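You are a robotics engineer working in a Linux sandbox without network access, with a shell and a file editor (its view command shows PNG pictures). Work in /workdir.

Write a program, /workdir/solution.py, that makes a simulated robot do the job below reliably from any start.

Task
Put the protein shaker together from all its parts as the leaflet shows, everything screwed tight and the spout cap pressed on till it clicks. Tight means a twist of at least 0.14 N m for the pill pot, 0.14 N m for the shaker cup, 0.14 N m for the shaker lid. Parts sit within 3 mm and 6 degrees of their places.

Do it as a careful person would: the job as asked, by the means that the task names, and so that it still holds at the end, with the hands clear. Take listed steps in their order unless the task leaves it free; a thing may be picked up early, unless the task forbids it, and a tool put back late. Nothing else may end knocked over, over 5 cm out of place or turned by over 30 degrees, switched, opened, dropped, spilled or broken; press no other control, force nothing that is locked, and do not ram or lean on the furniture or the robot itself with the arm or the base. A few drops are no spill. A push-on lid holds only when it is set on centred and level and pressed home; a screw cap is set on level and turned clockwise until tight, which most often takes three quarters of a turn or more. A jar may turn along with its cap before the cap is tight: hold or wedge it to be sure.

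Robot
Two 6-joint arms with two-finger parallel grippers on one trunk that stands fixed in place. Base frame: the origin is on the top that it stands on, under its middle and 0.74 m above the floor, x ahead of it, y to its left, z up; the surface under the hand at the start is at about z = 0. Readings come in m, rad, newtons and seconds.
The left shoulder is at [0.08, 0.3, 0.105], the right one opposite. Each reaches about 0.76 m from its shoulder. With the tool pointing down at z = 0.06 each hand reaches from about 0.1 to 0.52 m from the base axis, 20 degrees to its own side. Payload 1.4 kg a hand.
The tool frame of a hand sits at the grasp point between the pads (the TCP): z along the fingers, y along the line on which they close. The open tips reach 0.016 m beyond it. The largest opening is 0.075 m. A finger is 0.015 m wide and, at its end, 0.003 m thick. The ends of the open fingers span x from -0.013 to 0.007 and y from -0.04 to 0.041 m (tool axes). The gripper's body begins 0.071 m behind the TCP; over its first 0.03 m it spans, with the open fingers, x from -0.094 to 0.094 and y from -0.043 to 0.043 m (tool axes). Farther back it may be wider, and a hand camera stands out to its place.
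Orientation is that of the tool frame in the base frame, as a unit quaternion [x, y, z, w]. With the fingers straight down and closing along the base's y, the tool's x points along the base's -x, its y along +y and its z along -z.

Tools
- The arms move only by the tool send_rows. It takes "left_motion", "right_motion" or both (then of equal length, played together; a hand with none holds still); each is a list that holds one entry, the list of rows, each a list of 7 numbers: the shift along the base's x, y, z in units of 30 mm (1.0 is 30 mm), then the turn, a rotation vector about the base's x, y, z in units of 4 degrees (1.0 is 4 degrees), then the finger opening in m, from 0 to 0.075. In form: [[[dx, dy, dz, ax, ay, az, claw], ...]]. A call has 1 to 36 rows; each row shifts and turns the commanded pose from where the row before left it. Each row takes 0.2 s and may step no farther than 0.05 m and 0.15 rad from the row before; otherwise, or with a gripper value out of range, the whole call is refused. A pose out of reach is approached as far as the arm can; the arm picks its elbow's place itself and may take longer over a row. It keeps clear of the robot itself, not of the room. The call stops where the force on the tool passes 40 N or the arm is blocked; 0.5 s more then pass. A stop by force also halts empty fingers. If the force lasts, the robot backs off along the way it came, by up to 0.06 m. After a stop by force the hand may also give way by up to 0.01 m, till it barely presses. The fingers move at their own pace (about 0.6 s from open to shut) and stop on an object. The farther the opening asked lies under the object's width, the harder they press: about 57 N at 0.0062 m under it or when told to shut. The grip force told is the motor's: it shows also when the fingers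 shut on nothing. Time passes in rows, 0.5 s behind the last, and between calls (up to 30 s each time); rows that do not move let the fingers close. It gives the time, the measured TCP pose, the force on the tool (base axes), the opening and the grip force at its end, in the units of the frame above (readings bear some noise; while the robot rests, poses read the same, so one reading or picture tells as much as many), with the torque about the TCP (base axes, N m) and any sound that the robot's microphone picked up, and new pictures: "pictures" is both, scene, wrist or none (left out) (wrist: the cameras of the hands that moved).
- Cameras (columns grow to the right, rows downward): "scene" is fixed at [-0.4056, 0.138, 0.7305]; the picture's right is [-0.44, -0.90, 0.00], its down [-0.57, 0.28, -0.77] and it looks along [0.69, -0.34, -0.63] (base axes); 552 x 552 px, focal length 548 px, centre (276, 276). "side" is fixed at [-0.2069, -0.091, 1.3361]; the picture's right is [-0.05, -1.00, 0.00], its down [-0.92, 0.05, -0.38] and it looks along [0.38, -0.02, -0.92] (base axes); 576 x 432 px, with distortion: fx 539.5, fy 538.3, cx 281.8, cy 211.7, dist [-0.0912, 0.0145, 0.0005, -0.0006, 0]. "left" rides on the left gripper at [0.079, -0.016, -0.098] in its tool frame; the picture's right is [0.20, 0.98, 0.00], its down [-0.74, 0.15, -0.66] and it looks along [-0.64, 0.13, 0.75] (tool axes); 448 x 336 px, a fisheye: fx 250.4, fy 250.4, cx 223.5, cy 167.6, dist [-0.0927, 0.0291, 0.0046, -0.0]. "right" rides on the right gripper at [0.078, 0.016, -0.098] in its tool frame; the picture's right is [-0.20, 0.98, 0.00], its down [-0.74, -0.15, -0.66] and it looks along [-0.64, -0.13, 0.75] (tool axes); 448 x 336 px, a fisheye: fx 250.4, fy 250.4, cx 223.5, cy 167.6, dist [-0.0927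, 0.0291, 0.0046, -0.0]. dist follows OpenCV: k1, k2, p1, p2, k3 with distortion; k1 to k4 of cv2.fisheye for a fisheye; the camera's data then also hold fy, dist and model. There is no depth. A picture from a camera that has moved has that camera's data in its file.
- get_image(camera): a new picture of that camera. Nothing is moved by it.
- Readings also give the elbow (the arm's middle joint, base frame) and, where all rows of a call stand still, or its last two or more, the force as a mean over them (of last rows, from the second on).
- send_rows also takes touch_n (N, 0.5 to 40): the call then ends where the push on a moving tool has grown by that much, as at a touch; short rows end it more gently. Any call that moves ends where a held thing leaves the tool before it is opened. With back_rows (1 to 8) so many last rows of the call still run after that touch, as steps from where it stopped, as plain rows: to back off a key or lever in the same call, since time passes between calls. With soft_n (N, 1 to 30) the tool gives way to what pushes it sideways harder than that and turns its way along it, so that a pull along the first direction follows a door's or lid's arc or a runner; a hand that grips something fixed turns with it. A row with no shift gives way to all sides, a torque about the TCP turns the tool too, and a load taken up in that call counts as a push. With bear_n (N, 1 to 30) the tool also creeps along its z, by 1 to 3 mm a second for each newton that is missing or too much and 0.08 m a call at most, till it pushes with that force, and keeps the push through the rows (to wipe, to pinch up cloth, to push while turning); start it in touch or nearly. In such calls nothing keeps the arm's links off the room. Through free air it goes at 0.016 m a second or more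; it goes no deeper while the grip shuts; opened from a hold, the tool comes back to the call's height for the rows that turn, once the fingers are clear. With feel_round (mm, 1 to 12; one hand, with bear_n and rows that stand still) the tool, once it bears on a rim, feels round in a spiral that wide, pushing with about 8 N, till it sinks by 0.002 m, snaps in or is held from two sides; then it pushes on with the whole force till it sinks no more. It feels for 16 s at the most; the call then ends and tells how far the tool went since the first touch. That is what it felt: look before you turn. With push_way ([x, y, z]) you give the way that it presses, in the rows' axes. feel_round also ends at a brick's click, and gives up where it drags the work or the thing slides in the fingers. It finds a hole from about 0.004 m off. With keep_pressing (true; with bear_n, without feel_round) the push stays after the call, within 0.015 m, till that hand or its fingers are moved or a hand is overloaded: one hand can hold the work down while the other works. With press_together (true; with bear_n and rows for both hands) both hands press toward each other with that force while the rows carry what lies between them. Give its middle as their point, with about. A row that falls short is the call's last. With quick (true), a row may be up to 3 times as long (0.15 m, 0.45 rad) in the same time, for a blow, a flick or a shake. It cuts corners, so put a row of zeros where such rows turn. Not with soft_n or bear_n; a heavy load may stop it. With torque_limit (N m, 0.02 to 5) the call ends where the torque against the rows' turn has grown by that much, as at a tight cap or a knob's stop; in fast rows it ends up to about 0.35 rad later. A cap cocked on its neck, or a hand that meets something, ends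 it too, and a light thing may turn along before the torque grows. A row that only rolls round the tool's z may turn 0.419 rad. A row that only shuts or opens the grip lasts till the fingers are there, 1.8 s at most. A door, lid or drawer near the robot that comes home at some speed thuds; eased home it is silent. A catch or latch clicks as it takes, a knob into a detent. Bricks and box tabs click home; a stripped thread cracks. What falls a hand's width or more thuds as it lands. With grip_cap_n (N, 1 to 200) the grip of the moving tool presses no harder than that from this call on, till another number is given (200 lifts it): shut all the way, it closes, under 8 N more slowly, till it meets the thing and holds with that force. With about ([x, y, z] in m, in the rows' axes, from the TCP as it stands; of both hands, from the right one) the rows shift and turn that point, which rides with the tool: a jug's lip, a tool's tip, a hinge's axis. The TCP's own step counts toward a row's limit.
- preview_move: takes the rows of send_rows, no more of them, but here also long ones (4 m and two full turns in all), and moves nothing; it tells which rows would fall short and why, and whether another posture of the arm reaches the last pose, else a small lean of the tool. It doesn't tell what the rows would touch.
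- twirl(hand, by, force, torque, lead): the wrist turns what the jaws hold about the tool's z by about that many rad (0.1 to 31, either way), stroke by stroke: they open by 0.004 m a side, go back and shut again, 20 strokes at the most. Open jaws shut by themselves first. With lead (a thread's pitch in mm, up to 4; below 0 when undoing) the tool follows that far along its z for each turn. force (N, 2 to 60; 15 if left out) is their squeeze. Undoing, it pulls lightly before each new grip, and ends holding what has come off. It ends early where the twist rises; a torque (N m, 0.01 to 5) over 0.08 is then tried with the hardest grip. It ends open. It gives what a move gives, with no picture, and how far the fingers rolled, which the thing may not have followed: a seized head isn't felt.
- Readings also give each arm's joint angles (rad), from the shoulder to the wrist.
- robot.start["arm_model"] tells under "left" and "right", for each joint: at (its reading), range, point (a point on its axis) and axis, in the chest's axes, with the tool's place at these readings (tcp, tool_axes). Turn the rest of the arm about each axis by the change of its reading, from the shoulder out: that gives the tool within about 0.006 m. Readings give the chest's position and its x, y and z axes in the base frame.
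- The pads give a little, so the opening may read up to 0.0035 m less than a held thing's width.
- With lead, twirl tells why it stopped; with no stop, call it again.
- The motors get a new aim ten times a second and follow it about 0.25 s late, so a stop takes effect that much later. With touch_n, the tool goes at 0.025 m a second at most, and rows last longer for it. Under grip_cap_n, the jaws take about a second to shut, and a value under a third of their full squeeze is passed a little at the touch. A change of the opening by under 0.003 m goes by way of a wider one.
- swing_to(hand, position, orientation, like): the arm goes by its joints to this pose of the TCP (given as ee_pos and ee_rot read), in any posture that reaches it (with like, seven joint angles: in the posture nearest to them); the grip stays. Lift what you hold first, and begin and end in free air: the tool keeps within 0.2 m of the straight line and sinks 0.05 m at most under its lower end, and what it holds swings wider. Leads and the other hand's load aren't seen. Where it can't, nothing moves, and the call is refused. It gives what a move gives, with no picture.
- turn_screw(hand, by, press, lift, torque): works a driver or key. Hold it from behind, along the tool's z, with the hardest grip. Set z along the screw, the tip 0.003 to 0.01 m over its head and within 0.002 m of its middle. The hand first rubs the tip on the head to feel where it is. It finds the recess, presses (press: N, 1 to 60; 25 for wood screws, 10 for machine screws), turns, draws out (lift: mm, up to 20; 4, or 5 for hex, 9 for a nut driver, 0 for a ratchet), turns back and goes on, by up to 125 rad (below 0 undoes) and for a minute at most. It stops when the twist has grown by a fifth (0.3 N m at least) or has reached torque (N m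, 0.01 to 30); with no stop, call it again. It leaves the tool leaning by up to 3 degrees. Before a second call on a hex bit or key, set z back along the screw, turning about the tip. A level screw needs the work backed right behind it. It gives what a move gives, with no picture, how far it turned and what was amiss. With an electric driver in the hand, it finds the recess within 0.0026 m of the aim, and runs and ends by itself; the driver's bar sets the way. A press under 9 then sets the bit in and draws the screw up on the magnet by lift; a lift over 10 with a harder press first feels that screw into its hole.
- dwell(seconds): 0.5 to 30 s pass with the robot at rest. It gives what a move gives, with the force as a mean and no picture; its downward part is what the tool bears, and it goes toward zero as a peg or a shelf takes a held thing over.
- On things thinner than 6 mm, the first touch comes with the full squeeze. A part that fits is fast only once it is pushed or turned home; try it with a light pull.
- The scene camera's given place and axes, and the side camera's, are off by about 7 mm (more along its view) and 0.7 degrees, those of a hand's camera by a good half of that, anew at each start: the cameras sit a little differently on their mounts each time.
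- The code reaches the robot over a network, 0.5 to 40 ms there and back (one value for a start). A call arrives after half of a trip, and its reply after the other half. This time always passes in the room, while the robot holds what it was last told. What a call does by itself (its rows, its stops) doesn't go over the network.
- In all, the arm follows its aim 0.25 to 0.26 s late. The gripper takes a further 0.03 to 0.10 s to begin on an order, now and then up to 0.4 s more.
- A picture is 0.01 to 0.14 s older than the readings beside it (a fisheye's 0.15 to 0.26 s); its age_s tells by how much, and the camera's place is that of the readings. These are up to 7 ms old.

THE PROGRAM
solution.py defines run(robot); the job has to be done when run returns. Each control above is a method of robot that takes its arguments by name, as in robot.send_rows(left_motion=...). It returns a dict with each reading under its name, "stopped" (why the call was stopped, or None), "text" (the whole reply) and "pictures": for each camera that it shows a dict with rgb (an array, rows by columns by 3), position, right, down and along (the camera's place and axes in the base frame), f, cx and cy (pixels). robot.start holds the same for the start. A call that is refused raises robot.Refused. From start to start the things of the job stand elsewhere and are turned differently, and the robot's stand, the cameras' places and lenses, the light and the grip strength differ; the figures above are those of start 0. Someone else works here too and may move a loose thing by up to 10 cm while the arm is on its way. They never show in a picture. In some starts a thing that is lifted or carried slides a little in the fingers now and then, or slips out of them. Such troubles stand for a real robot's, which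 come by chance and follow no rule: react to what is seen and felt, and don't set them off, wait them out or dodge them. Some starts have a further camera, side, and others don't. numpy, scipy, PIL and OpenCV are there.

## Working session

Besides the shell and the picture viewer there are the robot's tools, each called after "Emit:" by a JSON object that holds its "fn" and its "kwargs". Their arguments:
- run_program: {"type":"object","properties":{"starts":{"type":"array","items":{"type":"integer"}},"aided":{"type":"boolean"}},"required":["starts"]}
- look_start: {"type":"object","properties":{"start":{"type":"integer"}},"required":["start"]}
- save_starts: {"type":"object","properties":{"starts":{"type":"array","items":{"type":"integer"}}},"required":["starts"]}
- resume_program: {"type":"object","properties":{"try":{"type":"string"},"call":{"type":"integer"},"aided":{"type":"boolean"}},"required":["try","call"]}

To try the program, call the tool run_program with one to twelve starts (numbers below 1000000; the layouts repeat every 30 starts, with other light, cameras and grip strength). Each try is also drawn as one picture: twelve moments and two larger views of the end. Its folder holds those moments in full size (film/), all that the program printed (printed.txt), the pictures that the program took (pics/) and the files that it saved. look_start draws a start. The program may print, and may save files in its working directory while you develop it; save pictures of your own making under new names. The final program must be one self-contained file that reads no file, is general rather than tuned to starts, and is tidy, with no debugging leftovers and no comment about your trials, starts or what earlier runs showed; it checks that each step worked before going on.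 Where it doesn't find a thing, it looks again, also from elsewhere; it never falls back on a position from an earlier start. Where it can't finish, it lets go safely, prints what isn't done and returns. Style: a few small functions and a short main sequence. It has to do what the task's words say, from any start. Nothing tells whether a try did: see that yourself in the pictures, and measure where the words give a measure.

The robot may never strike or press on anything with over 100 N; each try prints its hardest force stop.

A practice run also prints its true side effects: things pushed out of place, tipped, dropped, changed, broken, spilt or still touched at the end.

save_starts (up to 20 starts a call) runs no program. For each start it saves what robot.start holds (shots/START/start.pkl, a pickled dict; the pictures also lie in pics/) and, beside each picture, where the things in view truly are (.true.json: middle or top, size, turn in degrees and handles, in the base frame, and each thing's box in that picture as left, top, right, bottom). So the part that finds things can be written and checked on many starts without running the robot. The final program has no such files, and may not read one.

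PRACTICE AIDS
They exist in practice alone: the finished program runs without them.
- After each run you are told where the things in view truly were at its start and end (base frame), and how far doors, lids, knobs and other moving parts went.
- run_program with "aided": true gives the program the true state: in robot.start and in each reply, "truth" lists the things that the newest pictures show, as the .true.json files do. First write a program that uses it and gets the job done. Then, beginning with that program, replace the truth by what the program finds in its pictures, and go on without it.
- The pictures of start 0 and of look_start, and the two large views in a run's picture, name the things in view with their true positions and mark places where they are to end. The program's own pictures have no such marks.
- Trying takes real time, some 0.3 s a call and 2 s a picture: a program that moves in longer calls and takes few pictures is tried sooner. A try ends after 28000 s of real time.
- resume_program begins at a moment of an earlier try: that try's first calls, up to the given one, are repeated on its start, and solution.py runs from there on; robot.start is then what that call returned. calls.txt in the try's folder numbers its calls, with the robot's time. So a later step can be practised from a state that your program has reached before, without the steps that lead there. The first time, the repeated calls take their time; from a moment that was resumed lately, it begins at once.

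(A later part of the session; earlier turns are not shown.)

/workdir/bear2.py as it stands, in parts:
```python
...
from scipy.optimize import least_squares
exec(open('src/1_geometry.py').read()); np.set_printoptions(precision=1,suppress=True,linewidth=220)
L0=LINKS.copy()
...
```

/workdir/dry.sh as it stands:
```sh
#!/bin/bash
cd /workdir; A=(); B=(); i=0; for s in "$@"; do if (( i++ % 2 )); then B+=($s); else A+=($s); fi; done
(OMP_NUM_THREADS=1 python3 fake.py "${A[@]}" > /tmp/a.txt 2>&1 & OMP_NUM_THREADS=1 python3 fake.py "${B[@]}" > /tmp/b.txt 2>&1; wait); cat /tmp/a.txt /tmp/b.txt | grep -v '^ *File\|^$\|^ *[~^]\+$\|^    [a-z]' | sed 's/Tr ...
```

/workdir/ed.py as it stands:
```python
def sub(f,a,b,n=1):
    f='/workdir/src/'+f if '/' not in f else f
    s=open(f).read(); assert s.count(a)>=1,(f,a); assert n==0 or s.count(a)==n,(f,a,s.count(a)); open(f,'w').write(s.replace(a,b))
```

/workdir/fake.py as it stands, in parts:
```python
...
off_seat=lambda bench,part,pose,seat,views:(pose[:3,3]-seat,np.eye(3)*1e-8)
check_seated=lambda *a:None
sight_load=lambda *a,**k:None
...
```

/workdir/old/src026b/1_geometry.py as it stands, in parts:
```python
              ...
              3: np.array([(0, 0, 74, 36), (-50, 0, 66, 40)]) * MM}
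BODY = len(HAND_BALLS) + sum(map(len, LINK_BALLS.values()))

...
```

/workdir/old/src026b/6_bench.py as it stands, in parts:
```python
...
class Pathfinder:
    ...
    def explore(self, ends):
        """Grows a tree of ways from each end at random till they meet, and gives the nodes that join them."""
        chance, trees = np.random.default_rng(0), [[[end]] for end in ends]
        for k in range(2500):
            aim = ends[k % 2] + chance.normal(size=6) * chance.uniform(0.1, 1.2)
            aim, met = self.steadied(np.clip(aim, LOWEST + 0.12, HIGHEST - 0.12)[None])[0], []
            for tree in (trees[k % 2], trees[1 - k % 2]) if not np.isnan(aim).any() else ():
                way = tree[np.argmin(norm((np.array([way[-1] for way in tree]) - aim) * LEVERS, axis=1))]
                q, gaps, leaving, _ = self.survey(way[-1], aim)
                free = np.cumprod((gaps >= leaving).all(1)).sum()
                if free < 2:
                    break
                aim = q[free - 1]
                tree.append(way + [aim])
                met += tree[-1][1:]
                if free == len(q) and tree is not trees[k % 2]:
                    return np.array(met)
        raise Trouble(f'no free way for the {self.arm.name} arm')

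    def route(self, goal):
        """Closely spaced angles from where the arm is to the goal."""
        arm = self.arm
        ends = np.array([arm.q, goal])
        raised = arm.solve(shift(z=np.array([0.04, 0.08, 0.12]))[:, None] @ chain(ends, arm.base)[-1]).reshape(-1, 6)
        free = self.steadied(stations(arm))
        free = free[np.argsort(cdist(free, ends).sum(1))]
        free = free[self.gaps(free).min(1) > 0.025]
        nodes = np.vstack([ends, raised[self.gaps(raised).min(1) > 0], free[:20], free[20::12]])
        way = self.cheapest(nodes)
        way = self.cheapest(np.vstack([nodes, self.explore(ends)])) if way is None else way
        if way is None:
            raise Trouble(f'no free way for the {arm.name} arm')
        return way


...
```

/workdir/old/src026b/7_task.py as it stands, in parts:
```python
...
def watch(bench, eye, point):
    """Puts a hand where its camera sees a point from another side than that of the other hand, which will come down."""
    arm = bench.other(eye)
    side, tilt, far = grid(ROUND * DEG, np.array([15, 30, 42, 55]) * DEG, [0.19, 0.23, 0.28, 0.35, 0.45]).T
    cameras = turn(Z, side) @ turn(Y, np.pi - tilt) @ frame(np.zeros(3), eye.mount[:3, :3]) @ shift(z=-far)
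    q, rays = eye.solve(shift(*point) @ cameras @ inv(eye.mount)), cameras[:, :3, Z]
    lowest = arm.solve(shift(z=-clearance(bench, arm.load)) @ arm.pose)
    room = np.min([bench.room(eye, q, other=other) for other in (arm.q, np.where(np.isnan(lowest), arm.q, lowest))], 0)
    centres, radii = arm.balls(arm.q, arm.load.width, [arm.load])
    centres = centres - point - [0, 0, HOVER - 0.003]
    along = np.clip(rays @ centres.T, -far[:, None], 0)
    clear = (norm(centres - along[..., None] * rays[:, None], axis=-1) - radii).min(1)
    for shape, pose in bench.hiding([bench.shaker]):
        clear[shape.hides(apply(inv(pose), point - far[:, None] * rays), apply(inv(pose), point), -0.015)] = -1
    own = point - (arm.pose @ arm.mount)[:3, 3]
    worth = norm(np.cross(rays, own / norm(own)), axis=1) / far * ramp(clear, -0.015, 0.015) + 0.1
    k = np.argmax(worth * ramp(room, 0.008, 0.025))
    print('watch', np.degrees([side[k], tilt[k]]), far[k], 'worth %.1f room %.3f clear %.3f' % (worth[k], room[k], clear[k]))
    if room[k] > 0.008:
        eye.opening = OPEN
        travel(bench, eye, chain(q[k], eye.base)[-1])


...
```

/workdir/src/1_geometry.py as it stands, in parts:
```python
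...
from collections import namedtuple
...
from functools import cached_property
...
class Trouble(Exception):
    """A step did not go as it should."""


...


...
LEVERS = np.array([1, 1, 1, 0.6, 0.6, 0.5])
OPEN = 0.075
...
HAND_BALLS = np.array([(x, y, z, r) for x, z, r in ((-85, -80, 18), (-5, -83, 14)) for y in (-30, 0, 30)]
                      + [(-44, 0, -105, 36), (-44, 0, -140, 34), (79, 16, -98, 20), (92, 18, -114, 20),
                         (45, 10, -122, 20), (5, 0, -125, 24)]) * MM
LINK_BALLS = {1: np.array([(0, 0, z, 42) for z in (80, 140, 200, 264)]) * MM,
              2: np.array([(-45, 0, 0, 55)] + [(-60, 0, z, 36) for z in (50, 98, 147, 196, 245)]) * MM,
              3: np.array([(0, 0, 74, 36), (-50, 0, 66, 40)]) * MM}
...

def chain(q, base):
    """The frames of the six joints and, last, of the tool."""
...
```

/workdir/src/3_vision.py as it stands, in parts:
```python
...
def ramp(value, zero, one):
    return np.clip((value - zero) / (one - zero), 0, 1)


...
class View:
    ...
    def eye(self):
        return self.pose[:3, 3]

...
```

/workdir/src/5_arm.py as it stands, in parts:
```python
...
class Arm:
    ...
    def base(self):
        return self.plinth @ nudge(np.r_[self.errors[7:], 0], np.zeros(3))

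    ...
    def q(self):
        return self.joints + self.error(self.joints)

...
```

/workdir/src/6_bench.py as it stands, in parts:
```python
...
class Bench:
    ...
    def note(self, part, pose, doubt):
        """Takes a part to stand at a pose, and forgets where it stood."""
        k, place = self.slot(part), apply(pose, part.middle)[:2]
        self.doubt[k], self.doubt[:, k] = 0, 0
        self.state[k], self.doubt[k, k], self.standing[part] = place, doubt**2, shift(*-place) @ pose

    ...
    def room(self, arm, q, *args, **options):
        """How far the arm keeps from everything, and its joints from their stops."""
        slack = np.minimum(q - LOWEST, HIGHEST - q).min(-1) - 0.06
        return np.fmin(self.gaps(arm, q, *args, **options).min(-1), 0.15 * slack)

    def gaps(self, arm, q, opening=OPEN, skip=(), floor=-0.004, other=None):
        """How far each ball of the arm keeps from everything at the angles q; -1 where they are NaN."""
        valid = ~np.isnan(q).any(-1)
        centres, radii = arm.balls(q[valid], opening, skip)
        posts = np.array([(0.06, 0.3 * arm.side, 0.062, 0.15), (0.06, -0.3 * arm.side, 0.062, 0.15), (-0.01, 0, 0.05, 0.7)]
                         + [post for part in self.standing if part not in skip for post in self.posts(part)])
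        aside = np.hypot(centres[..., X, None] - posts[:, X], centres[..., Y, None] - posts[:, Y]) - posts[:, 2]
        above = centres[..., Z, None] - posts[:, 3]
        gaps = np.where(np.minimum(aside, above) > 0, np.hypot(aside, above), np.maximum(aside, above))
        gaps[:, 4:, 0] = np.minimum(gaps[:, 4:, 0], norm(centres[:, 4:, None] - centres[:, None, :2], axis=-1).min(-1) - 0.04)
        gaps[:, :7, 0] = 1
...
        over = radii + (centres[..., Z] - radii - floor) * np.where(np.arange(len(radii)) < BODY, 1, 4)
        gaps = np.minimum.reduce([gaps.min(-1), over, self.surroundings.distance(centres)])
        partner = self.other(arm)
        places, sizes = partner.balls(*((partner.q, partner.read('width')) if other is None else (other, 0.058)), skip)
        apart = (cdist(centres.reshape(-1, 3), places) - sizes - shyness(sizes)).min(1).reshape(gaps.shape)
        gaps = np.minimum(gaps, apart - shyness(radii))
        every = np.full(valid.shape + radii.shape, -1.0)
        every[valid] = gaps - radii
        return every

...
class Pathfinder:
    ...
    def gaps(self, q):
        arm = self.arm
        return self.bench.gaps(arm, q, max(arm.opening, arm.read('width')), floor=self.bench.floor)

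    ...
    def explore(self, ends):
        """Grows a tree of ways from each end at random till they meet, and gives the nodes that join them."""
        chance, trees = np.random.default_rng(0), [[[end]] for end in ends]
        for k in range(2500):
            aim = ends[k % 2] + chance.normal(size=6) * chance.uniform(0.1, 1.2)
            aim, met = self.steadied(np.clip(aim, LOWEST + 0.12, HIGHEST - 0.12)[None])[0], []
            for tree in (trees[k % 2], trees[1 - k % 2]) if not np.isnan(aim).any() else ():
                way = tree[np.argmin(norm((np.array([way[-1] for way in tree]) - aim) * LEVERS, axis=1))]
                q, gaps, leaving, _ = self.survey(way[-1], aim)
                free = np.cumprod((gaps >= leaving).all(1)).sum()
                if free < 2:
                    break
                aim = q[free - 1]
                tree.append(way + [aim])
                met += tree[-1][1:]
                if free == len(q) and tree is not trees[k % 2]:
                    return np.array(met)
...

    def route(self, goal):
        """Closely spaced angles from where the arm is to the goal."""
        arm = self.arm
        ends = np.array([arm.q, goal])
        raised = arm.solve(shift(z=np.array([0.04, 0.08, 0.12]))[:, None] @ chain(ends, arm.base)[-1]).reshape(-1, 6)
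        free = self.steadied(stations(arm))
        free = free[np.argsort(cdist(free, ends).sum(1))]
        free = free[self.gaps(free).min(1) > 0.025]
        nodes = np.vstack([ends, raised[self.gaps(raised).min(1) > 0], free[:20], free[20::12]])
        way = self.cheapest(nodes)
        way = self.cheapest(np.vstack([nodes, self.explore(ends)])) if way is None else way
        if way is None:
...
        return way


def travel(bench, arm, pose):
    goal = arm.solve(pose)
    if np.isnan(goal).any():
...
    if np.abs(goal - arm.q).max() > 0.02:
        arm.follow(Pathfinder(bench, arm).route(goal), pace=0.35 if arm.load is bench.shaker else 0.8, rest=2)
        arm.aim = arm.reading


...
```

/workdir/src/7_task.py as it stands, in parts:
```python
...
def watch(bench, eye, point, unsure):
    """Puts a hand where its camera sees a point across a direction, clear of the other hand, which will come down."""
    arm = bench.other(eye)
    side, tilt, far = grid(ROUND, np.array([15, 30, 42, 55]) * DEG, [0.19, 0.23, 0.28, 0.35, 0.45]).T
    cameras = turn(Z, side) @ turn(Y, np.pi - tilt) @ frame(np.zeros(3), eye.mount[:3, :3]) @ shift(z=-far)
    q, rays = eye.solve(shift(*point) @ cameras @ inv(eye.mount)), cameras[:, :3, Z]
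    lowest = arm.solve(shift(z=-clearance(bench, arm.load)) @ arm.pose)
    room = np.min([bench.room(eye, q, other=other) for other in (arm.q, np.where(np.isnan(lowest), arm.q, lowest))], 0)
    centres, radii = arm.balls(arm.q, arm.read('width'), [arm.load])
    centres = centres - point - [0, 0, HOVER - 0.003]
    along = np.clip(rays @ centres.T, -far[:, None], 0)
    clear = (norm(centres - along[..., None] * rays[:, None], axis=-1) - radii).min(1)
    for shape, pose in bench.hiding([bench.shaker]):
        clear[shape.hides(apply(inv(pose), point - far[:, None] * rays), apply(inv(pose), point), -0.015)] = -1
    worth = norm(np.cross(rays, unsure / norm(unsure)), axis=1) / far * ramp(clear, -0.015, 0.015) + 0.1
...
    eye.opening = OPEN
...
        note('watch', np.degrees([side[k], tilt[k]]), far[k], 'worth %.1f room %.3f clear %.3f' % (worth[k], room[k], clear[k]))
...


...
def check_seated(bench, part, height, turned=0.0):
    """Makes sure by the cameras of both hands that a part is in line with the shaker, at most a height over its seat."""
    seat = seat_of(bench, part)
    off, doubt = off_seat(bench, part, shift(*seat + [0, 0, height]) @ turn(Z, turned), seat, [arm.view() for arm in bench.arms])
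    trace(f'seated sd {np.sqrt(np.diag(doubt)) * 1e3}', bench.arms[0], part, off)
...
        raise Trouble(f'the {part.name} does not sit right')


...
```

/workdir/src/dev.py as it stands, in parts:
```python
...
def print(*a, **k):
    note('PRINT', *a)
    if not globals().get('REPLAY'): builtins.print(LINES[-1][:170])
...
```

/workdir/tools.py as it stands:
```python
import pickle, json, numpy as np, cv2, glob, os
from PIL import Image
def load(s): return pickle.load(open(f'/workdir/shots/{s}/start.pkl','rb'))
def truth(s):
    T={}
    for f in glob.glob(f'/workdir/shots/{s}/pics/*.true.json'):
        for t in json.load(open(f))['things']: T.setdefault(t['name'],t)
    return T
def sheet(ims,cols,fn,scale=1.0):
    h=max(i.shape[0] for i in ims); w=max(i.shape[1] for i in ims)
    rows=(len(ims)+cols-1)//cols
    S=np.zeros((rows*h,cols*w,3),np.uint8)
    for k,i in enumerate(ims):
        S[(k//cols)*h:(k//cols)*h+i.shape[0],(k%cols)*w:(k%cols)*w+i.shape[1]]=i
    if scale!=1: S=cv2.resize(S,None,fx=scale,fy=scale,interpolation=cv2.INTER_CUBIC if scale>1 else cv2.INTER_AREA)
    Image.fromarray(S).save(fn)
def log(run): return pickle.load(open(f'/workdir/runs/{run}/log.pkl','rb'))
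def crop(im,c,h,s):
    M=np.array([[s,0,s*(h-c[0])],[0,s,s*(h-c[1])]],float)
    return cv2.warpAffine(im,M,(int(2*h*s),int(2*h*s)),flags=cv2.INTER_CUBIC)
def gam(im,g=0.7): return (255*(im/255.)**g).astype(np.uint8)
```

```bash
cd /workdir && python3 - <<'E'
from ed import sub
sub('1_geometry.py','from contextlib import contextmanager','from contextlib import contextmanager, suppress')
sub('1_geometry.py','''    """A step did not go as it should."""
''','''    """A step did not go as it should."""


class NoWay(Trouble):
    """An arm cannot get to a place, and has not set out."""
''')
sub('6_bench.py',"raise Trouble(f'no free way for the {self.arm.name} arm')","raise NoWay(f'no free way for the {self.arm.name} arm')")
sub('6_bench.py',"raise Trouble(f'no free way for the {arm.name} arm')","raise NoWay(f'no free way for the {arm.name} arm')")
sub('6_bench.py',"""    if np.isnan(goal).any():
        raise Trouble(f'the {arm.name} arm cannot reach')""","""    if np.isnan(goal).any():
        raise NoWay(f'the {arm.name} arm cannot reach')""")
sub('6_bench.py',"""        gaps[:, :7, 0] = 1
""","""        gaps[:, :7, 0] = 1
        gaps[:, WRIST, 0] = np.minimum(gaps[:, WRIST, 0], norm(centres[:, WRIST, :2] - arm.base[:2, 3], axis=1))
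""")
sub('1_geometry.py',"BODY = len(HAND_BALLS) + sum(map(len, LINK_BALLS.values()))","WRIST, BODY = 10, len(HAND_BALLS) + sum(map(len, LINK_BALLS.values()))")
sub('7_task.py',"""    k = np.argmax(worth * ramp(room, 0.008, 0.025))
    note('watch', np.degrees([side[k], tilt[k]]), far[k], 'worth %.1f room %.3f clear %.3f' % (worth[k], room[k], clear[k]))
    if room[k] > 0.008:
        eye.opening = OPEN
        travel(bench, eye, chain(q[k], eye.base)[-1])
""","""    worth *= ramp(room, 0.008, 0.025) * np.exp(-0.2 * norm(np.nan_to_num(q - eye.q) * LEVERS, axis=1))
    eye.opening = OPEN
    for k in np.argsort(-worth)[:np.count_nonzero(worth)][:12:4]:
        note('watch', np.degrees([side[k], tilt[k]]), far[k], 'worth %.1f room %.3f clear %.3f' % (worth[k], room[k], clear[k]))
        with suppress(NoWay):
            return travel(bench, eye, chain(q[k], eye.base)[-1])
""")
sub('7_task.py',"""    if np.any(np.abs(off - [0, 0, height]) > 0.003 + np.sqrt(np.diag(doubt))):
""","""    miss = np.r_[off[:2], max(off[Z] - height, 0)]
    if miss @ inv(9 * doubt + np.diag([0.003, 0.003, 0.004])**2) @ miss > 1.5:
""")
E
./build.sh src/dev.py && ./dry.sh 3 9 4 17
```

```text
start 3: shake r0 20; MOVE to [190. 105.]; scoop l0 20; # 23 le "<string>", line 1574, in run
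AttributeError: 'NoneType' object has no attribute 'eye'
calls 23 cpu 35
start 4: shake r0 28; MOVE to [ 365. -105.]; scoop r15 19; # 21 le "<string>", line 1574, in run
AttributeError: 'NoneType' object has no attribute 'eye'
calls 21 cpu 27
start 9: shake l0 19; MOVE to [295. -70.]; scoop l45 10; MOVE to [225. 175.]; scoop l15 18; # 33 le "<string>", line 1574, in run
AttributeError: 'NoneType' object has no attribute 'eye'
calls 33 cpu 31
start 17: shake l0 28; MOVE to [260.  -0.]; scoop l0 20; # 22 le "<string>", line 1574, in run
AttributeError: 'NoneType' object has no attribute 'eye'
calls 22 cpu 27
```

```bash
cd /workdir && sed -i 's/^check_seated=lambda \*a:None/check_seated=lambda *a:None\nArm.blot=lambda s,v:None/' fake.py && ./dry.sh 3 9 4 17
```

```text
start 3: shake r0 20; MOVE to [190. 105.]; scoop l0 20; pill  r15 6; <l 6 t65 s40> divid l15 19; cup l30 11; <l 11 t45 s50> carry r38 19; mixin l38 19; lid l47 16; <l 21 t60 s60> spout r40 20; calls 186 cpu 41
start 4: shake r0 28; MOVE to [190. 105.]; scoop r15 19; pill  l0 6; <l 6 t65 s40> divid l0 20; cup r30 7; <l 7 t45 s60> carry r38 19; mixin r38 19; lid r40 20; <l 21 t60 s60> spout r40 20; calls 183 cpu 29
start 9: shake l0 19; MOVE to [295. -70.]; scoop l45 10; MOVE to [225. 175.]; scoop l15 18; pill  l30 6; <l 6 t65 s40> divid r15 19; cup l50 11; <l 11 t45 s70> carry r38 19; mixin r38 19; lid l40 13; <l 13 t60 s80> spout l40 20; calls 198 cpu 38
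start 17: shake l0 28; MOVE to [260.  -0.]; scoop l0 20; pill  l0 6; <r 6 t65 s40> divid l15 19; cup l30 11; <r 11 t45 s60> carry l38 19; mixin l38 19; lid l40 15; <r 15 t60 s80> spout r47 15; calls 188 cpu 30
```

Emit:
{"fn": "run_program", "kwargs": {"starts": [17,4], "aided": true}}

```text
start 17: the program ran to its end; ended at 580 s after 344 calls; force stops 0; side effects: none; picture: runs/028_start17/film.png
truly, at the start (base frame, m): powder pot middle [0.256, 0.309, 0.025], turned 6.0 degrees; powder scoop middle [0.206, 0.152, 0.022], turned 54.0 degrees; pill divider middle [0.467, 0.242, 0.012], turned 100.0 degrees; carry loop middle [0.148, 0.015, 0.004], turned 165.0 degrees; mixing grid middle [0.433, 0.314, 0.01], turned 85.0 degrees; pill pot middle [0.293, 0.515, 0.019], turned 97.0 degrees; shaker cup middle [0.391, 0.178, 0.081], turned 142.0 degrees; shaker lid middle [0.295, 0.13, 0.016], turned -35.0 degrees; spout cap middle [0.345, 0.003, 0.01], turned 88.0 degrees; pink day pod middle [0.408, -0.295, 0.014], turned -87.0 degrees; blue day pod middle [0.408, -0.225, 0.014], turned -84.0 degrees; purple day pod middle [0.326, -0.295, 0.014], turned -92.0 degrees; orange day pod middle [0.49, -0.26, 0.014], turned -95.0 degrees; green day pod middle [0.326, -0.225, 0.014], turned -93.0 degrees; yellow day pod middle [0.244, -0.295, 0.014], turned -88.0 degrees; red day pod middle [0.244, -0.225, 0.014], turned -86.0 degrees
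truly, at the end (base frame, m): powder pot middle [0.264, 0.204, 0.025], turned 73.0 degrees; pill divider middle [0.26, 0.2, 0.069], turned 140.0 degrees; carry loop middle [0.148, 0.015, 0.004], turned 165.0 degrees; mixing grid middle [0.433, 0.314, 0.01], turned 85.0 degrees; pill pot middle [0.264, 0.204, 0.063], turned -105.0 degrees; shaker cup middle [0.264, 0.204, 0.159], turned 127.0 degrees; shaker lid middle [0.295, 0.13, 0.016], turned -35.0 degrees; spout cap middle [0.345, 0.003, 0.01], turned 88.0 degrees; yellow day pod middle [0.244, -0.295, 0.014], turned -88.0 degrees; purple day pod middle [0.326, -0.295, 0.014], turned -92.0 degrees; red day pod middle [0.244, -0.225, 0.014], turned -86.0 degrees; pill caddy middle [0.288, -0.5, 0.009], turned -90.0 degrees; caddy handle middle [0.414, -0.5, 0.032], turned -90.0 degrees; green day pod middle [0.326, -0.225, 0.014], turned -93.0 degrees; pink day pod middle [0.408, -0.295, 0.014], turned -87.0 degrees; leaflet middle [0.613, 0.217, 0.133], turned -90.0 degrees
# 345 ", line 1514, in tighten
    take_hold(bench, holder, twist.hold, POWDER_POT.grip, HOLDING)
    ~~~~~~~~~^^^^^^^^^^^^^^^^^^^^^^^^^^^^^^^^^^^^^^^^^^^^^^^^^^^^^
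  File "solution.py", line 1375, in take_hold
    raise Trouble('the shaker is not seen where it should be')
<run_path>.Trouble: the shaker is not seen where it should be

calls 345 cpu 81

start 4: the program ran to its end; ended at 739 s after 312 calls; force stops 0; side effects: shake powder pot is still touched; picture: runs/028_start4/film.png
truly, at the start (base frame, m): powder pot middle [0.359, -0.123, 0.025], turned -166.0 degrees; powder scoop middle [0.441, -0.208, 0.022], turned 38.0 degrees; pill divider middle [0.087, -0.089, 0.012], turned 60.0 degrees; carry loop middle [0.513, -0.154, 0.004], turned -172.0 degrees; mixing grid middle [0.276, -0.175, 0.01], turned -145.0 degrees; pill pot middle [0.292, -0.041, 0.019], turned 173.0 degrees; shaker cup middle [0.252, -0.427, 0.081], turned -76.0 degrees; shaker lid middle [0.405, -0.288, 0.016], turned -116.0 degrees; spout cap middle [0.185, -0.096, 0.01], turned 129.0 degrees; red day pod middle [0.544, -0.482, 0.014], turned -41.0 degrees; green day pod middle [0.602, -0.424, 0.014], turned -48.0 degrees; blue day pod middle [0.66, -0.366, 0.014], turned -39.0 degrees; leaflet middle [0.522, 0.083, 0.133], turned -45.0 degrees; yellow day pod middle [0.593, -0.531, 0.014], turned -43.0 degrees; purple day pod middle [0.651, -0.473, 0.014], turned -47.0 degrees; pink day pod middle [0.709, -0.415, 0.014], turned -42.0 degrees
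truly, at the end (base frame, m): powder pot middle [0.232, 0.105, 0.025], turned 121.0 degrees; powder scoop middle [0.229, 0.102, 0.026], turned 62.0 degrees; pill divider middle [0.087, -0.089, 0.012], turned 60.0 degrees; carry loop middle [0.513, -0.154, 0.004], turned -172.0 degrees; mixing grid middle [0.276, -0.175, 0.01], turned -145.0 degrees; pill pot middle [0.232, 0.106, 0.064], turned 130.0 degrees; shaker cup middle [0.252, -0.427, 0.081], turned -76.0 degrees; shaker lid middle [0.405, -0.288, 0.016], turned -116.0 degrees; spout cap middle [0.185, -0.096, 0.01], turned 129.0 degrees; leaflet middle [0.522, 0.083, 0.133], turned -45.0 degrees
# 313 lt, twist.stroke[0]), part.grip, 200)
    ~~~~~~~~~^^^^^^^^^^^^^^^^^^^^^^^^^^^^^^^^^^^^^^^^^^^^^^^^^^^^^^^^^^^^^^^^^^^^^^^^^^^^^^^^^^^^^^^^^^^^^^^^^^^^^^^^^^^
  File "solution.py", line 1375, in take_hold
    raise Trouble('the shaker is not seen where it should be')
<run_path>.Trouble: the shaker is not seen where it should be

calls 313 cpu 119
```

```bash
cd /workdir && grep -v ' eye s' runs/028_start17/trace.txt | cut -c1-200 | sed -n '/== tighten pill/,/== put_on div/p' | head -60; grep -v ' eye s' runs/028_start4/trace.txt | cut -c1-200 | sed -n '/== put_on scoop/,$p' | head -50; cat replay.py
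```

```text
#166 == tighten pill pot
#166 twist left 6.160 [60. 65. 80. 40.]
#177 l hold [0. 0. 0.] lag [-0.2 -0.3  0.7] F [-2.9 -0.3  6. ] Tz 0.240 w 0.0566 true [260. 207.   0.] tilt 0 0 yaw 67.0 142.0
#186 r hold [0. 0. 0.] lag [-1.1  1.   0.9] F [-1.4 -3.1  0.3] Tz 0.060 w 0.0566 true [260. 207.   0.] tilt 0 0 yaw 67.0 142.0
#188 r stroke 40 of 0 [0. 0. 0.] lag [ 2.2 -0.   0.3] F [-2.7 -7.8 -0.5] Tz 0.050 w 0.0566 true [0. 1. 4.] tilt 1 1 yaw -63.0 67.0
#193 r stroke 39 of 40 [0. 0. 0.] lag [1.7 0.7 2.2] F [ 0.4 -0.8  0.4] Tz 0.050 w 0.0563 true [1. 0. 4.] tilt 1 1 yaw -102.0 68.0
#197 TEXT stopped in row 5 (right hand): the torque grew by the amount asked; the commanded pose is now the measured one
#198 r stroke 8 of 79 [0. 0. 0.] lag [ 0.2 -0.   0.1] F [-1.4 -3.2 -0.6] Tz -0.080 w 0.057 true [0. 1. 4.] tilt 1 1 yaw -110.0 68.0
#204 l seated sd [0.4 0.5 0.7] [0.6 0.3 3.9] lag [ 0.6 -3.3  0. ] F [-1.7 -1.8  0.9] Tz 0.040 w 0.0747 true [0. 0. 4.] tilt 0 0 yaw -111.0 67.0
#204 == put_on divider
#85 == put_on scoop
#93 watch [-15.  42.] 0.230 worth 1.3 room 0.016 clear 0.042
#93 watch [-15.  30.] 0.280 worth 0.0 room 0.008 clear 0.040
#103 r sd [0.5 0.4 0.7] [-2.7  0.7 59.6] lag [-0.9 -0.2 -0.3] F [ 0.9  1.1 -0.5] Tz 0.040 w 0.0107 true [-3.  2. 57.] tilt 1 0 yaw 61.0 119.0
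#111 r sd [0.4 0.4 0.7] [-1.9 -0.9 51. ] lag [-1.  -1.2 -1.7] F [1.3 4.8 1.4] Tz -0.020 w 0.0107 true [-2.  0. 49.] tilt 1 0 yaw 61.0 119.0
#118 r sd [0.4 0.4 0.6] [-0.6  0.2 47.6] lag [-0.1  0.4  0.1] F [-1.5 -1.1 -1.9] Tz 0.010 w 0.0107 true [ 0.  1. 46.] tilt 1 0 yaw 61.0 119.0
#132 r sd [0.4 0.4 0.6] [-0.4 -1.1 40.4] lag [ 0.2 -1.  -0.3] F [2.4 5.7 1.8] Tz -0.020 w 0.0107 true [ 0.  0. 38.] tilt 1 0 yaw 61.0 119.0
#138 r lowered [ 0.  0. 15.] lag [ 0.1  0.3 -0.3] F [-1.1 -0.8 -1.3] Tz 0.010 w 0.0107 true [ 0.  0. 13.] tilt 1 0 yaw 61.0 119.0
#142 l seated sd [1.3 1.7 4.4] [-0.6 -1.2  0.3] lag [-0.3  0.3 -0.7] F [-0.3  1.2 -0.3] Tz 0.000 w 0.075 true [-1. -3.  0.] tilt 0 0 yaw 61.0 119.0
#142 == put_on pill pot
#145 not seen pill pot
#160 not seen pill pot
#175 not seen pill pot
#190 not seen pill pot
#205 not seen pill pot
#220 not seen pill pot
#235 not seen pill pot
#256 watch [75. 42.] 0.280 worth 2.5 room 0.040 clear 0.014
#265 l sd [0.5 0.5 0.7] [ 0.2  0.4 24.9] lag [-0.6  1.2 -0.4] F [ 0.5 -0.7 -0.3] Tz -0.040 w 0.0565 true [ 0.  1. 25.] tilt 0 0 yaw 128.0 119.0
#273 l sd [0.4 0.4 0.6] [ 0.8 -0.1 17.7] lag [ 0.4 -0.2  0.2] F [ 2.8 -1.5  0.7] Tz 0.000 w 0.0565 true [ 1.  0. 17.] tilt 0 0 yaw 128.0 119.0
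#281 l sd [0.4 0.4 0.6] [ 0.3  0.1 10.1] lag [-0.5 -0.4 -0.4] F [ 1.  -1.9  0.3] Tz -0.050 w 0.0565 true [ 0.  0. 12.] tilt 0 0 yaw 128.0 119.0
#287 l sd [0.4 0.4 0.7] [ 0.6 -0.4 10.1] lag [ 0.1 -0.2  0.1] F [ 0.3  1.1 -1.2] Tz -0.020 w 0.0565 true [ 0.  0. 12.] tilt 0 0 yaw 128.0 119.0
#292 l sd [0.4 0.4 0.7] [-0.3  0.   6.8] lag [-0.4  0.8  0.6] F [ 0.6 -0.2  0.8] Tz -0.010 w 0.0565 true [-1.  1.  7.] tilt 0 0 yaw 128.0 119.0
#295 l lowered [0.  0.  4.5] lag [-0.   0.5  0.7] F [0.5 1.  0.2] Tz -0.010 w 0.0565 true [-1.  1.  7.] tilt 0 0 yaw 128.0 119.0
#299 l seated sd [0.4 0.4 0.7] [-0.2  0.4  4. ] lag [ 0.3 -0.9 -1.3] F [ 0.   0.8 -1.1] Tz -0.020 w 0.0705 true [0. 0. 5.] tilt 0 0 yaw 128.0 119.0
#299 == tighten pill pot
#299 twist left 6.160 [ 90.  65. 110.  70.]
#310 l hold [0. 0. 0.] lag [ 2.6 -0.9  1. ] F [-2.7  5.4 21.6] Tz 0.420 w 0.0568 true [232. 105.   0.] tilt 0 0 yaw 121.0 -76.0
#312 Traceback (most recent call last):
  File "solution.py", line 1574, in run
    try: _run(Spy(robot))
         ~~~~^^^^^^^^^^^^
  File "solution.py", line 1541, in run
    step(bench, part)
    ~~~~^^^^^^^^^^^^^
  File "solution.py", line 1515, in tighten
    take_hold(bench, turner, shift(z=part.seat + THREAD) @ part.grip.poses(twist.tilt, twist.stroke[0]), part.grip, 200)
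    ~~~~~~~~~^^^^^^^^^^^^^^^^^^^^^^^^^^^^^^^^^^^^^^^^^^^^^^^^^^^^^^^^^^^^^^^^^^^^^^^^^^^^^^^^^^^^^^^^^^^^^^^^^^^^^^^^^^^
  File "solution.py", line 1375, in take_hold
    raise Trouble('the shaker is not seen where it should be')
<run_path>.Trouble: the shaker is not seen where it should be

# python3 replay.py RUN [first_call last_call]: re-runs solution.py on the recorded replies, draws the fits
import sys; from tools import *
RUN=sys.argv[1]; REC=log(RUN); LO_,HI_=(int(sys.argv[2]),int(sys.argv[3])) if len(sys.argv)>3 else (0,-1)
class Done(BaseException): pass
class Fake:
    Refused=ValueError
    def __init__(s): s.start=REC[0][2]; s.k=0
    def __getattr__(s,name):
        def f(**kw):
            s.k+=1
            if s.k>=len(REC) or (HI_>0 and s.k>HI_): raise Done
            if REC[s.k][0]!=name or set(kw)!=set(REC[s.k][1]): print('DIVERGED at',s.k,name,set(kw),set(REC[s.k][1])); raise Done
            return REC[s.k][2]
        return f
REPLAY=True
src=sys.argv[4] if len(sys.argv)>4 else 'solution.py'
exec(compile(open(src).read(),src,'exec'))
IMS=[]; _fit=fit; F=Fake()
def fit(view,shape,pose,spread,others=(),*a,**kw):
    s=_fit(view,shape,pose,spread,others,*a,**kw)
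    if LO_<=F.k<=HI_ and s.doubt is not None:
        P0,_=outline(view,shape,pose,others); P,_=outline(view,shape,s.pose,others)
        if len(P):
            uv=view.project(P); c=(uv.min(0)+uv.max(0))/2; h=max(np.ptp(uv,axis=0).max()/2+10,25); z=110/h
            im=gam(crop(np.clip(view.image,0,255).astype(np.uint8),c,h,z)).copy()[:219,:219]
            for u in (uv-c+h)*z: cv2.circle(im,(int(round(u[0])),int(round(u[1]))),1,(255,255,0),-1)
            cv2.putText(im,f'#{F.k} s{s.score:.2f} {(s.pose-pose)[:3,3]*1e3}',(2,14),0,0.38,(255,255,255),1); IMS.append(im)
    return s
try: run(F)
except Done: pass
if IMS: sheet(IMS[:24],6 if len(IMS)>4 else 4,'v/a.png')
```

```bash
cd /workdir && python3 - <<'E'
from tools import *
np.set_printoptions(precision=2,suppress=True,linewidth=200)
L=log('028_start17')
for k in range(176,200):
    n,kw,r=L[k]; T={t['name']:t for t in r.get('truth') or []}
    h='right' if 'right_motion' in kw else 'left'
    print(k,h[0],len(kw[h+'_motion'][0]),{a:b for a,b in kw.items() if 'motion' not in a},'t%.1f'%r['time'],'R',np.array(r['right_ee_pos'])*1e3,r['right_force'],r['right_ft_torque'],'L',r['left_force'],r['left_ft_torque'],[ (T[p]['yaw'],T[p]['foot_top_z'][0]) for p in ('pill pot','powder pot') if p in T])
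E
python3 replay.py 028_start4 145 145 > /dev/null; cp v/a.png v/b.png; python3 replay.py 028_start4 300 312 | tail -1
```

```text
176 l 1 {} t316.9 R [ 244.6 -367.9  307.9] [-0.2, 0.1, -0.4] [-0.06, -0.01, 0.0] L [-2.1, 0.8, 5.7] [0.39, -0.43, 0.18] [(-23.0, 0.045), (67.0, 0.0)]
177 l 1 {'grip_cap_n': 25} t318.7 R [ 244.6 -367.9  307.8] [0.0, -0.8, -0.3] [-0.07, 0.01, 0.03] L [-2.9, -0.3, 6.0] [0.5, -0.57, 0.24] [(-23.0, 0.045), (67.0, 0.0)]
178 r 27 {} t324.7 R [245.3 151.7 103.2] [0.3, -0.1, 1.8] [-0.01, 0.06, -0.04] L [-2.2, 1.6, 5.7] [0.44, -0.45, 0.18] [(-23.0, 0.045), (67.0, 0.0)]
179 r 1 {'pictures': 'wrist'} t325.4 R [245.3 151.6 103.2] [-0.2, -0.3, 2.1] [-0.07, 0.08, -0.04] L [-1.1, 1.9, 5.1] [0.5, -0.57, 0.23] [(-23.0, 0.045), (67.0, 0.0)]
180 r 1 {} t326.7 R [244.9 149.8 105.9] [1.5, 2.8, -0.7] [-0.02, 0.02, -0.01] L [-3.0, 2.5, 4.7] [0.46, -0.52, 0.29] [(-23.0, 0.045), (67.0, 0.0)]
181 r 7 {} t328.6 R [254.4 203.5  82.7] [-0.9, -2.6, 0.8] [-0.02, -0.01, -0.01] L [-1.8, 1.1, 6.2] [0.49, -0.46, 0.17] [(-23.0, 0.045), (67.0, 0.0)]
182 r 1 {} t329.4 R [254.9 204.6  84.6] [-1.8, -1.3, -0.3] [-0.01, -0.02, 0.06] L [-0.9, 1.4, 6.3] [0.58, -0.57, 0.21] [(-23.0, 0.045), (67.0, 0.0)]
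183 r 1 {} t330.1 R [255.7 204.1  83.4] [-1.5, -0.9, 1.7] [-0.03, 0.05, -0.01] L [-1.7, 2.0, 5.1] [0.48, -0.54, 0.27] [(-23.0, 0.045), (67.0, 0.0)]
184 r 1 {} t330.9 R [255.5 203.7  83.1] [0.5, 1.6, 1.1] [-0.05, 0.02, 0.05] L [-2.6, 1.4, 5.3] [0.52, -0.54, 0.25] [(-23.0, 0.045), (67.0, 0.0)]
185 r 1 {} t331.6 R [254.9 204.2  82.8] [-0.3, -0.4, 1.6] [-0.02, 0.0, 0.0] L [-1.8, 1.5, 5.6] [0.52, -0.59, 0.23] [(-23.0, 0.045), (67.0, 0.0)]
186 r 1 {'grip_cap_n': 200} t333.1 R [253.8 204.9  83.4] [-1.4, -3.1, 0.3] [0.06, -0.05, 0.06] L [-1.0, 2.4, 5.5] [0.47, -0.47, 0.16] [(-23.0, 0.045), (67.0, 0.0)]
187 r 13 {'torque_limit': 0.3} t336.6 R [246.2 207.3  80.8] [-0.7, -3.2, 3.6] [0.04, -0.04, 0.07] L [2.5, 1.7, 5.0] [0.85, -0.46, -0.04] [(-63.0, 0.044), (67.0, 0.0)]
188 r 1 {} t337.4 R [248.7 207.3  82.1] [-2.7, -7.8, -0.5] [0.2, 0.03, 0.05] L [1.6, 2.3, 3.9] [0.14, -0.1, -0.16] [(-63.0, 0.044), (67.0, 0.0)]
189 r 1 {'grip_cap_n': 200} t338.3 R [248.5 207.8  82.6] [-0.8, -3.7, 0.8] [-0.06, 0.0, 0.0] L [2.0, 1.0, 4.7] [0.46, -0.16, -0.21] [(-62.0, 0.044), (67.0, 0.0)]
190 r 7 {} t340.3 R [255.3 205.6  84.2] [-1.6, -3.0, -0.1] [0.02, -0.04, -0.05] L [2.0, 1.6, 4.4] [0.54, -0.17, -0.16] [(-62.0, 0.044), (67.0, 0.0)]
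191 r 1 {'grip_cap_n': 200} t341.7 R [254.9 205.7  83.9] [-2.6, -6.3, 0.8] [0.07, -0.09, 0.0] L [1.7, 3.1, 4.5] [0.16, -0.02, -0.2] [(-62.0, 0.044), (67.0, 0.0)]
192 r 13 {'torque_limit': 0.3} t345.7 R [246.8 207.8  82. ] [0.3, 0.1, 3.1] [0.03, -0.23, 0.06] L [-0.2, 1.2, 4.2] [0.53, -0.31, 0.02] [(-102.0, 0.044), (68.0, 0.0)]
193 r 1 {} t346.4 R [248.1 207.7  83.3] [0.4, -0.8, 0.4] [-0.06, -0.05, 0.05] L [0.6, 1.7, 5.9] [0.7, -0.61, 0.11] [(-102.0, 0.044), (68.0, 0.0)]
194 r 1 {'grip_cap_n': 200} t347.4 R [247.7 207.7  82.4] [-0.7, -2.5, 1.0] [0.04, 0.0, 0.03] L [1.3, 1.2, 5.8] [0.54, -0.44, 0.04] [(-102.0, 0.044), (68.0, 0.0)]
195 r 7 {} t349.4 R [255.6 206.1  83.9] [-1.6, -3.4, 0.5] [0.05, -0.04, 0.0] L [0.5, 1.7, 4.2] [0.56, -0.44, 0.08] [(-102.0, 0.044), (68.0, 0.0)]
196 r 1 {'grip_cap_n': 200} t350.8 R [254.9 206.1  84. ] [-1.6, -4.0, 2.6] [-0.06, 0.05, -0.04] L [4.0, 3.5, 2.7] [0.15, -0.01, -0.11] [(-102.0, 0.044), (68.0, 0.0)]
197 r 13 {'torque_limit': 0.3} t352.7 R [253.2 206.3  84.6] [-1.2, -2.4, -1.0] [0.04, -0.03, -0.09] L [0.6, 0.5, 0.2] [-0.02, 0.07, 0.0] [(-110.0, 0.044), (68.0, 0.0)]
198 r 1 {} t353.4 R [253.2 206.2  84.6] [-1.4, -3.2, -0.6] [0.1, -0.02, -0.08] L [1.0, -0.4, -0.2] [-0.03, 0.05, 0.02] [(-110.0, 0.044), (68.0, 0.0)]
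199 r 1 {'grip_cap_n': 200} t354.4 R [252.8 205.9  84.1] [-1.4, -3.0, -0.5] [0.07, -0.02, -0.05] L [-0.1, 1.2, 0.3] [0.09, -0.03, 0.06] [(-110.0, 0.044), (68.0, 0.0)]
calls 313 cpu 112
```

View /workdir/v/b.png

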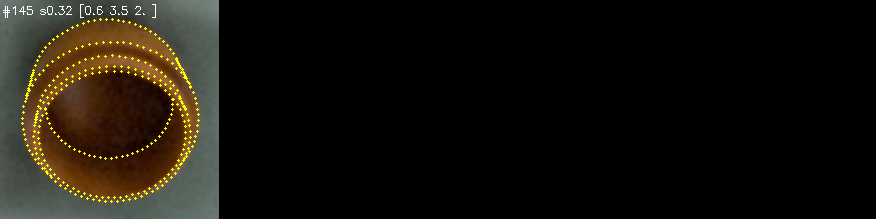

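View /workdir/v/a.png

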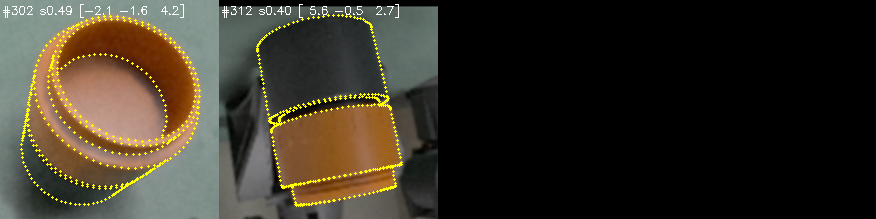

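```bash
cd /workdir && cat > t.py <<'E'
import sys; from tools import *
np.set_printoptions(precision=1,suppress=True,linewidth=200)
for RUN,a,b in (('028_start4',300,311),('028_start17',166,178)):
    L=log(RUN)
    for k in range(a,b):
        n,kw,r=L[k]; T={t['name']:t for t in r.get('truth') or []}
        h='right' if 'right_motion' in kw else 'left'
        print(k,h[0],len(kw[h+'_motion'][0]),{a:b for a,b in kw.items() if 'motion' not in a},'L',np.array(r['left_ee_pos'])*1e3,r['left_ee_rot'],r['left_force'],r['left_ft_torque'],r['left_width'],[ (T[p]['centre']) for p in ('powder pot',) if p in T])
E
python3 t.py; cat why.py | head -30; cat ontable.py | head -40
```

```text
300 r 20 {} L [227.5  94.8 104.1] [0.375, 0.927, -0.009, 0.021] [0.4, -0.4, -1.5] [-0.04, -0.03, 0.0] 0.0705 [[0.227, 0.105, 0.025]]
301 l 30 {} L [228.3 156.2  68.2] [0.66, -0.657, 0.263, 0.255] [0.5, -0.8, 1.1] [0.06, 0.05, 0.0] 0.075 [[0.227, 0.105, 0.025]]
302 l 1 {'pictures': 'wrist'} L [228.3 156.2  68.2] [0.66, -0.656, 0.263, 0.254] [-0.2, -0.4, 0.9] [0.06, -0.02, 0.0] 0.075 [[0.227, 0.105, 0.025]]
303 l 1 {} L [224.5 154.8  68. ] [0.655, -0.655, 0.271, 0.261] [-0.8, -1.8, 0.4] [0.06, 0.05, 0.04] 0.075 [[0.227, 0.105, 0.025]]
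304 l 7 {} L [225.4 110.8  30.8] [0.654, -0.651, 0.281, 0.264] [-3.8, 10.9, 21.9] [2.76, -0.08, 0.44] 0.0744 [[0.227, 0.105, 0.025]]
305 l 1 {} L [225.3 110.8  30.8] [0.654, -0.651, 0.281, 0.264] [-2.6, 11.3, 21.8] [2.76, 0.01, 0.27] 0.0744 [[0.227, 0.105, 0.025]]
306 l 1 {} L [224.7 110.3  29. ] [0.656, -0.65, 0.278, 0.265] [-1.7, 13.8, 25.6] [3.22, 0.28, 0.01] 0.0745 [[0.227, 0.105, 0.025]]
307 l 1 {} L [225.  110.6  29.1] [0.657, -0.649, 0.278, 0.265] [-7.7, 7.5, 23.5] [2.73, -0.3, 0.8] 0.0745 [[0.227, 0.105, 0.025]]
308 l 1 {} L [225.4 111.1  29.2] [0.656, -0.65, 0.278, 0.266] [-14.1, 6.9, 23.7] [2.97, -1.1, 1.88] 0.0739 [[0.227, 0.105, 0.025]]
309 l 1 {} L [225.4 111.1  29.2] [0.656, -0.65, 0.278, 0.266] [-13.0, 6.8, 23.4] [2.92, -1.06, 1.85] 0.0739 [[0.227, 0.105, 0.025]]
310 l 1 {'grip_cap_n': 25} L [228.5 109.7  30.4] [0.655, -0.648, 0.282, 0.268] [-2.7, 5.4, 21.6] [2.63, 0.1, 0.42] 0.0568 [[0.232, 0.105, 0.025]]
166 r 1 {'pictures': 'wrist'} L [263.  202.9 101.7] [0.605, 0.796, -0.014, -0.01] [0.2, -0.4, -1.4] [-0.02, -0.02, 0.03] 0.0702 [[0.26, 0.207, 0.025]]
167 r 22 {} L [262.8 202.7 102.3] [0.605, 0.796, -0.015, -0.009] [-0.2, -0.5, -1.2] [-0.01, -0.02, 0.01] 0.0702 [[0.26, 0.207, 0.025]]
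168 l 31 {} L [291.5 248.7  74.4] [-0.463, 0.794, -0.195, -0.342] [-0.8, -0.3, 1.4] [0.01, 0.03, -0.01] 0.075 [[0.26, 0.207, 0.025]]
169 l 1 {'pictures': 'wrist'} L [291.4 248.7  74.4] [-0.463, 0.794, -0.196, -0.343] [0.4, 0.3, 1.5] [0.01, 0.01, -0.03] 0.075 [[0.26, 0.207, 0.025]]
170 l 1 {} L [289.8 250.5  73.3] [-0.473, 0.786, -0.197, -0.346] [0.6, -0.2, 0.6] [0.02, 0.02, -0.03] 0.075 [[0.26, 0.207, 0.025]]
171 l 7 {} L [269.6 215.8  33.3] [-0.473, 0.786, -0.198, -0.346] [3.5, 4.5, 5.9] [0.62, -0.46, 0.18] 0.0749 [[0.26, 0.207, 0.025]]
172 l 1 {} L [268.2 214.8  32.9] [-0.473, 0.787, -0.198, -0.344] [5.9, 3.2, 7.3] [0.99, -0.22, -0.44] 0.0749 [[0.26, 0.207, 0.025]]
173 l 1 {} L [266.6 213.9  32.7] [-0.474, 0.786, -0.197, -0.344] [6.3, 4.3, 6.7] [0.9, -0.22, -0.28] 0.0749 [[0.26, 0.207, 0.025]]
174 l 1 {} L [266.6 213.9  32.7] [-0.473, 0.787, -0.196, -0.344] [4.4, 4.6, 6.9] [0.81, -0.22, -0.39] 0.0749 [[0.26, 0.207, 0.025]]
175 l 1 {} L [266.5 214.   32.5] [-0.473, 0.787, -0.196, -0.344] [6.2, 2.0, 9.1] [1.17, -0.32, -0.46] 0.0749 [[0.26, 0.207, 0.025]]
176 l 1 {} L [266.8 214.2  32.8] [-0.474, 0.786, -0.197, -0.345] [-2.1, 0.8, 5.7] [0.39, -0.43, 0.18] 0.0749 [[0.26, 0.207, 0.025]]
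177 l 1 {'grip_cap_n': 25} L [266.6 213.4  33.4] [-0.474, 0.785, -0.198, -0.347] [-2.9, -0.3, 6.0] [0.5, -0.57, 0.24] 0.0566 [[0.26, 0.207, 0.025]]
# python3 why.py RUN : replays, and at the end shows the map and why the current part can't be fetched
import sys
src=open('replay.py').read().split("IMS=[]")[0]
exec(src)
_B=Bench.__init__
def init(s,r):
    global B; B=s; _B(s,r)
Bench.__init__=init
VERBOSE=False
import io,contextlib
with contextlib.redirect_stdout(io.StringIO()):
    try: run(Fake())
    except Done: pass
exec(open('whylib.py').read())
show(B)
import sys
sys.argv=[sys.argv[0]]+sys.argv[1:]
ks=sys.argv[1:]; sys.argv=sys.argv[:1]
exec(open('fake.py').read())
np.set_printoptions(precision=0, suppress=True, linewidth=220)
def gr(z,sides,tilt): return turn(Z,sides)@shift(0.002*np.cos(tilt)-0.011*np.sin(tilt),0,z)@turn(Y,np.pi-tilt)
def best(b,helper,foot,holds,wz,wt):
    arm=b.other(helper); out=(-1,0,None)
    S=np.arange(-180,180,10)*DEG
    for z,t in holds:
        P=shift(*foot)@gr(z*MM,S,t*DEG); q=helper.solve(P); r=b.room(helper,q,0.066,floor=-0.002,other=arm.rest)
        for k in np.where(r>0.003)[0]:
            for t2 in wt:
                W=shift(*foot)@gr(wz*MM,S,t2*DEG); q2=arm.solve(W)
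                if np.isnan(q2).all(): continue
                r2=b.room(arm,q2,0.066,floor=-0.002,other=q[k])
                m=np.min([np.roll(r2,j) for j in (-1,0,1,2)],0); j=m.argmax(); v=min(m[j],r[k]+0.004)
                if v>out[0]: out=(v,(r2>0.002).sum()*10,(helper.name[0],z,t,round(S[k]/DEG),t2,round(S[j]/DEG)))
    return out
for k in ks:
    TRUTH.clear(); b=Bench(Spy(Fake(int(k)))); survey(b); b.standing={}
    for name,holds,wz,wt in (('pill',[(38,-50),(43,58)],62,(-60,-50,50,60,70)),('cup',[(62,-61)],196,(-60,-45,-30,30,45,60,75))):
        _p('start',k,name)
        for x in np.arange(0.18,0.43,0.06):
            row=[]
            for y in np.arange(-0.12,0.13,0.06):
                v=max((best(b,h,[x,y,0],holds,wz,wt) for h in b.arms),key=lambda o:o[0]); row.append(f'{v[0]*1e3:3.0f} {v[1]:3d} '+(' '.join(map(str,v[2])) if v[0]>0 else '').ljust(24))
            _p(f'{x:.2f}','|'.join(row))
```

```bash
cd /workdir && ls runs/028_start4/film runs/028_start17/film; ls -la --time-style=full-iso runs/028_start17 runs/028_start4 | grep -v '^total' | awk '{print $6,$7,$9}'
```

```text
runs/028_start17/film:
00_0s.png
01_25s.png
02_51s.png
03_69s.png
04_121s.png
05_179s.png
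06_223s.png
07_280s.png
08_346s.png
09_412s.png
10_478s.png
11_580s.png

runs/028_start4/film:
00_0s.png
01_29s.png
02_65s.png
03_116s.png
04_140s.png
05_190s.png
06_298s.png
07_358s.png
08_425s.png
09_519s.png
10_624s.png
11_739s.png
  
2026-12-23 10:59:30.538542422 .
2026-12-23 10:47:59.170513262 ..
1970-01-01 00:00:00.000000000 calls.txt
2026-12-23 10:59:30.438542418 film
1970-01-01 00:00:00.000000000 film.png
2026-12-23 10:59:13.010541683 log.pkl
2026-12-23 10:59:12.757467694 pics
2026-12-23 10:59:12.982541682 printed.txt
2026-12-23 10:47:58.426428056 solution.py
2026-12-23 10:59:13.015504819 trace.txt
  
  
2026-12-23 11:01:37.166547763 .
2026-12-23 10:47:59.170513262 ..
1970-01-01 00:00:00.000000000 calls.txt
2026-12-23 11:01:37.134547762 film
1970-01-01 00:00:00.000000000 film.png
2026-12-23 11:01:01.818546272 log.pkl
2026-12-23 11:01:01.456575772 pics
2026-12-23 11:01:01.794546271 printed.txt
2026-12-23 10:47:59.177386643 solution.py
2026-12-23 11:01:01.823580775 trace.txt
```

```bash
cd /workdir && python3 - <<'E'
from tools import *
L=log('028_start4'); im=L[312][2]['pictures']['right']['rgb']
f=np.array(Image.open('runs/028_start4/film/11_739s.png').convert('RGB')); print(f.shape)
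sheet([gam(cv2.resize(im,None,fx=1.5,fy=1.5,interpolation=cv2.INTER_CUBIC),0.5),f],2,'v/a.png')
E
```

```text
(400, 640, 3)
```

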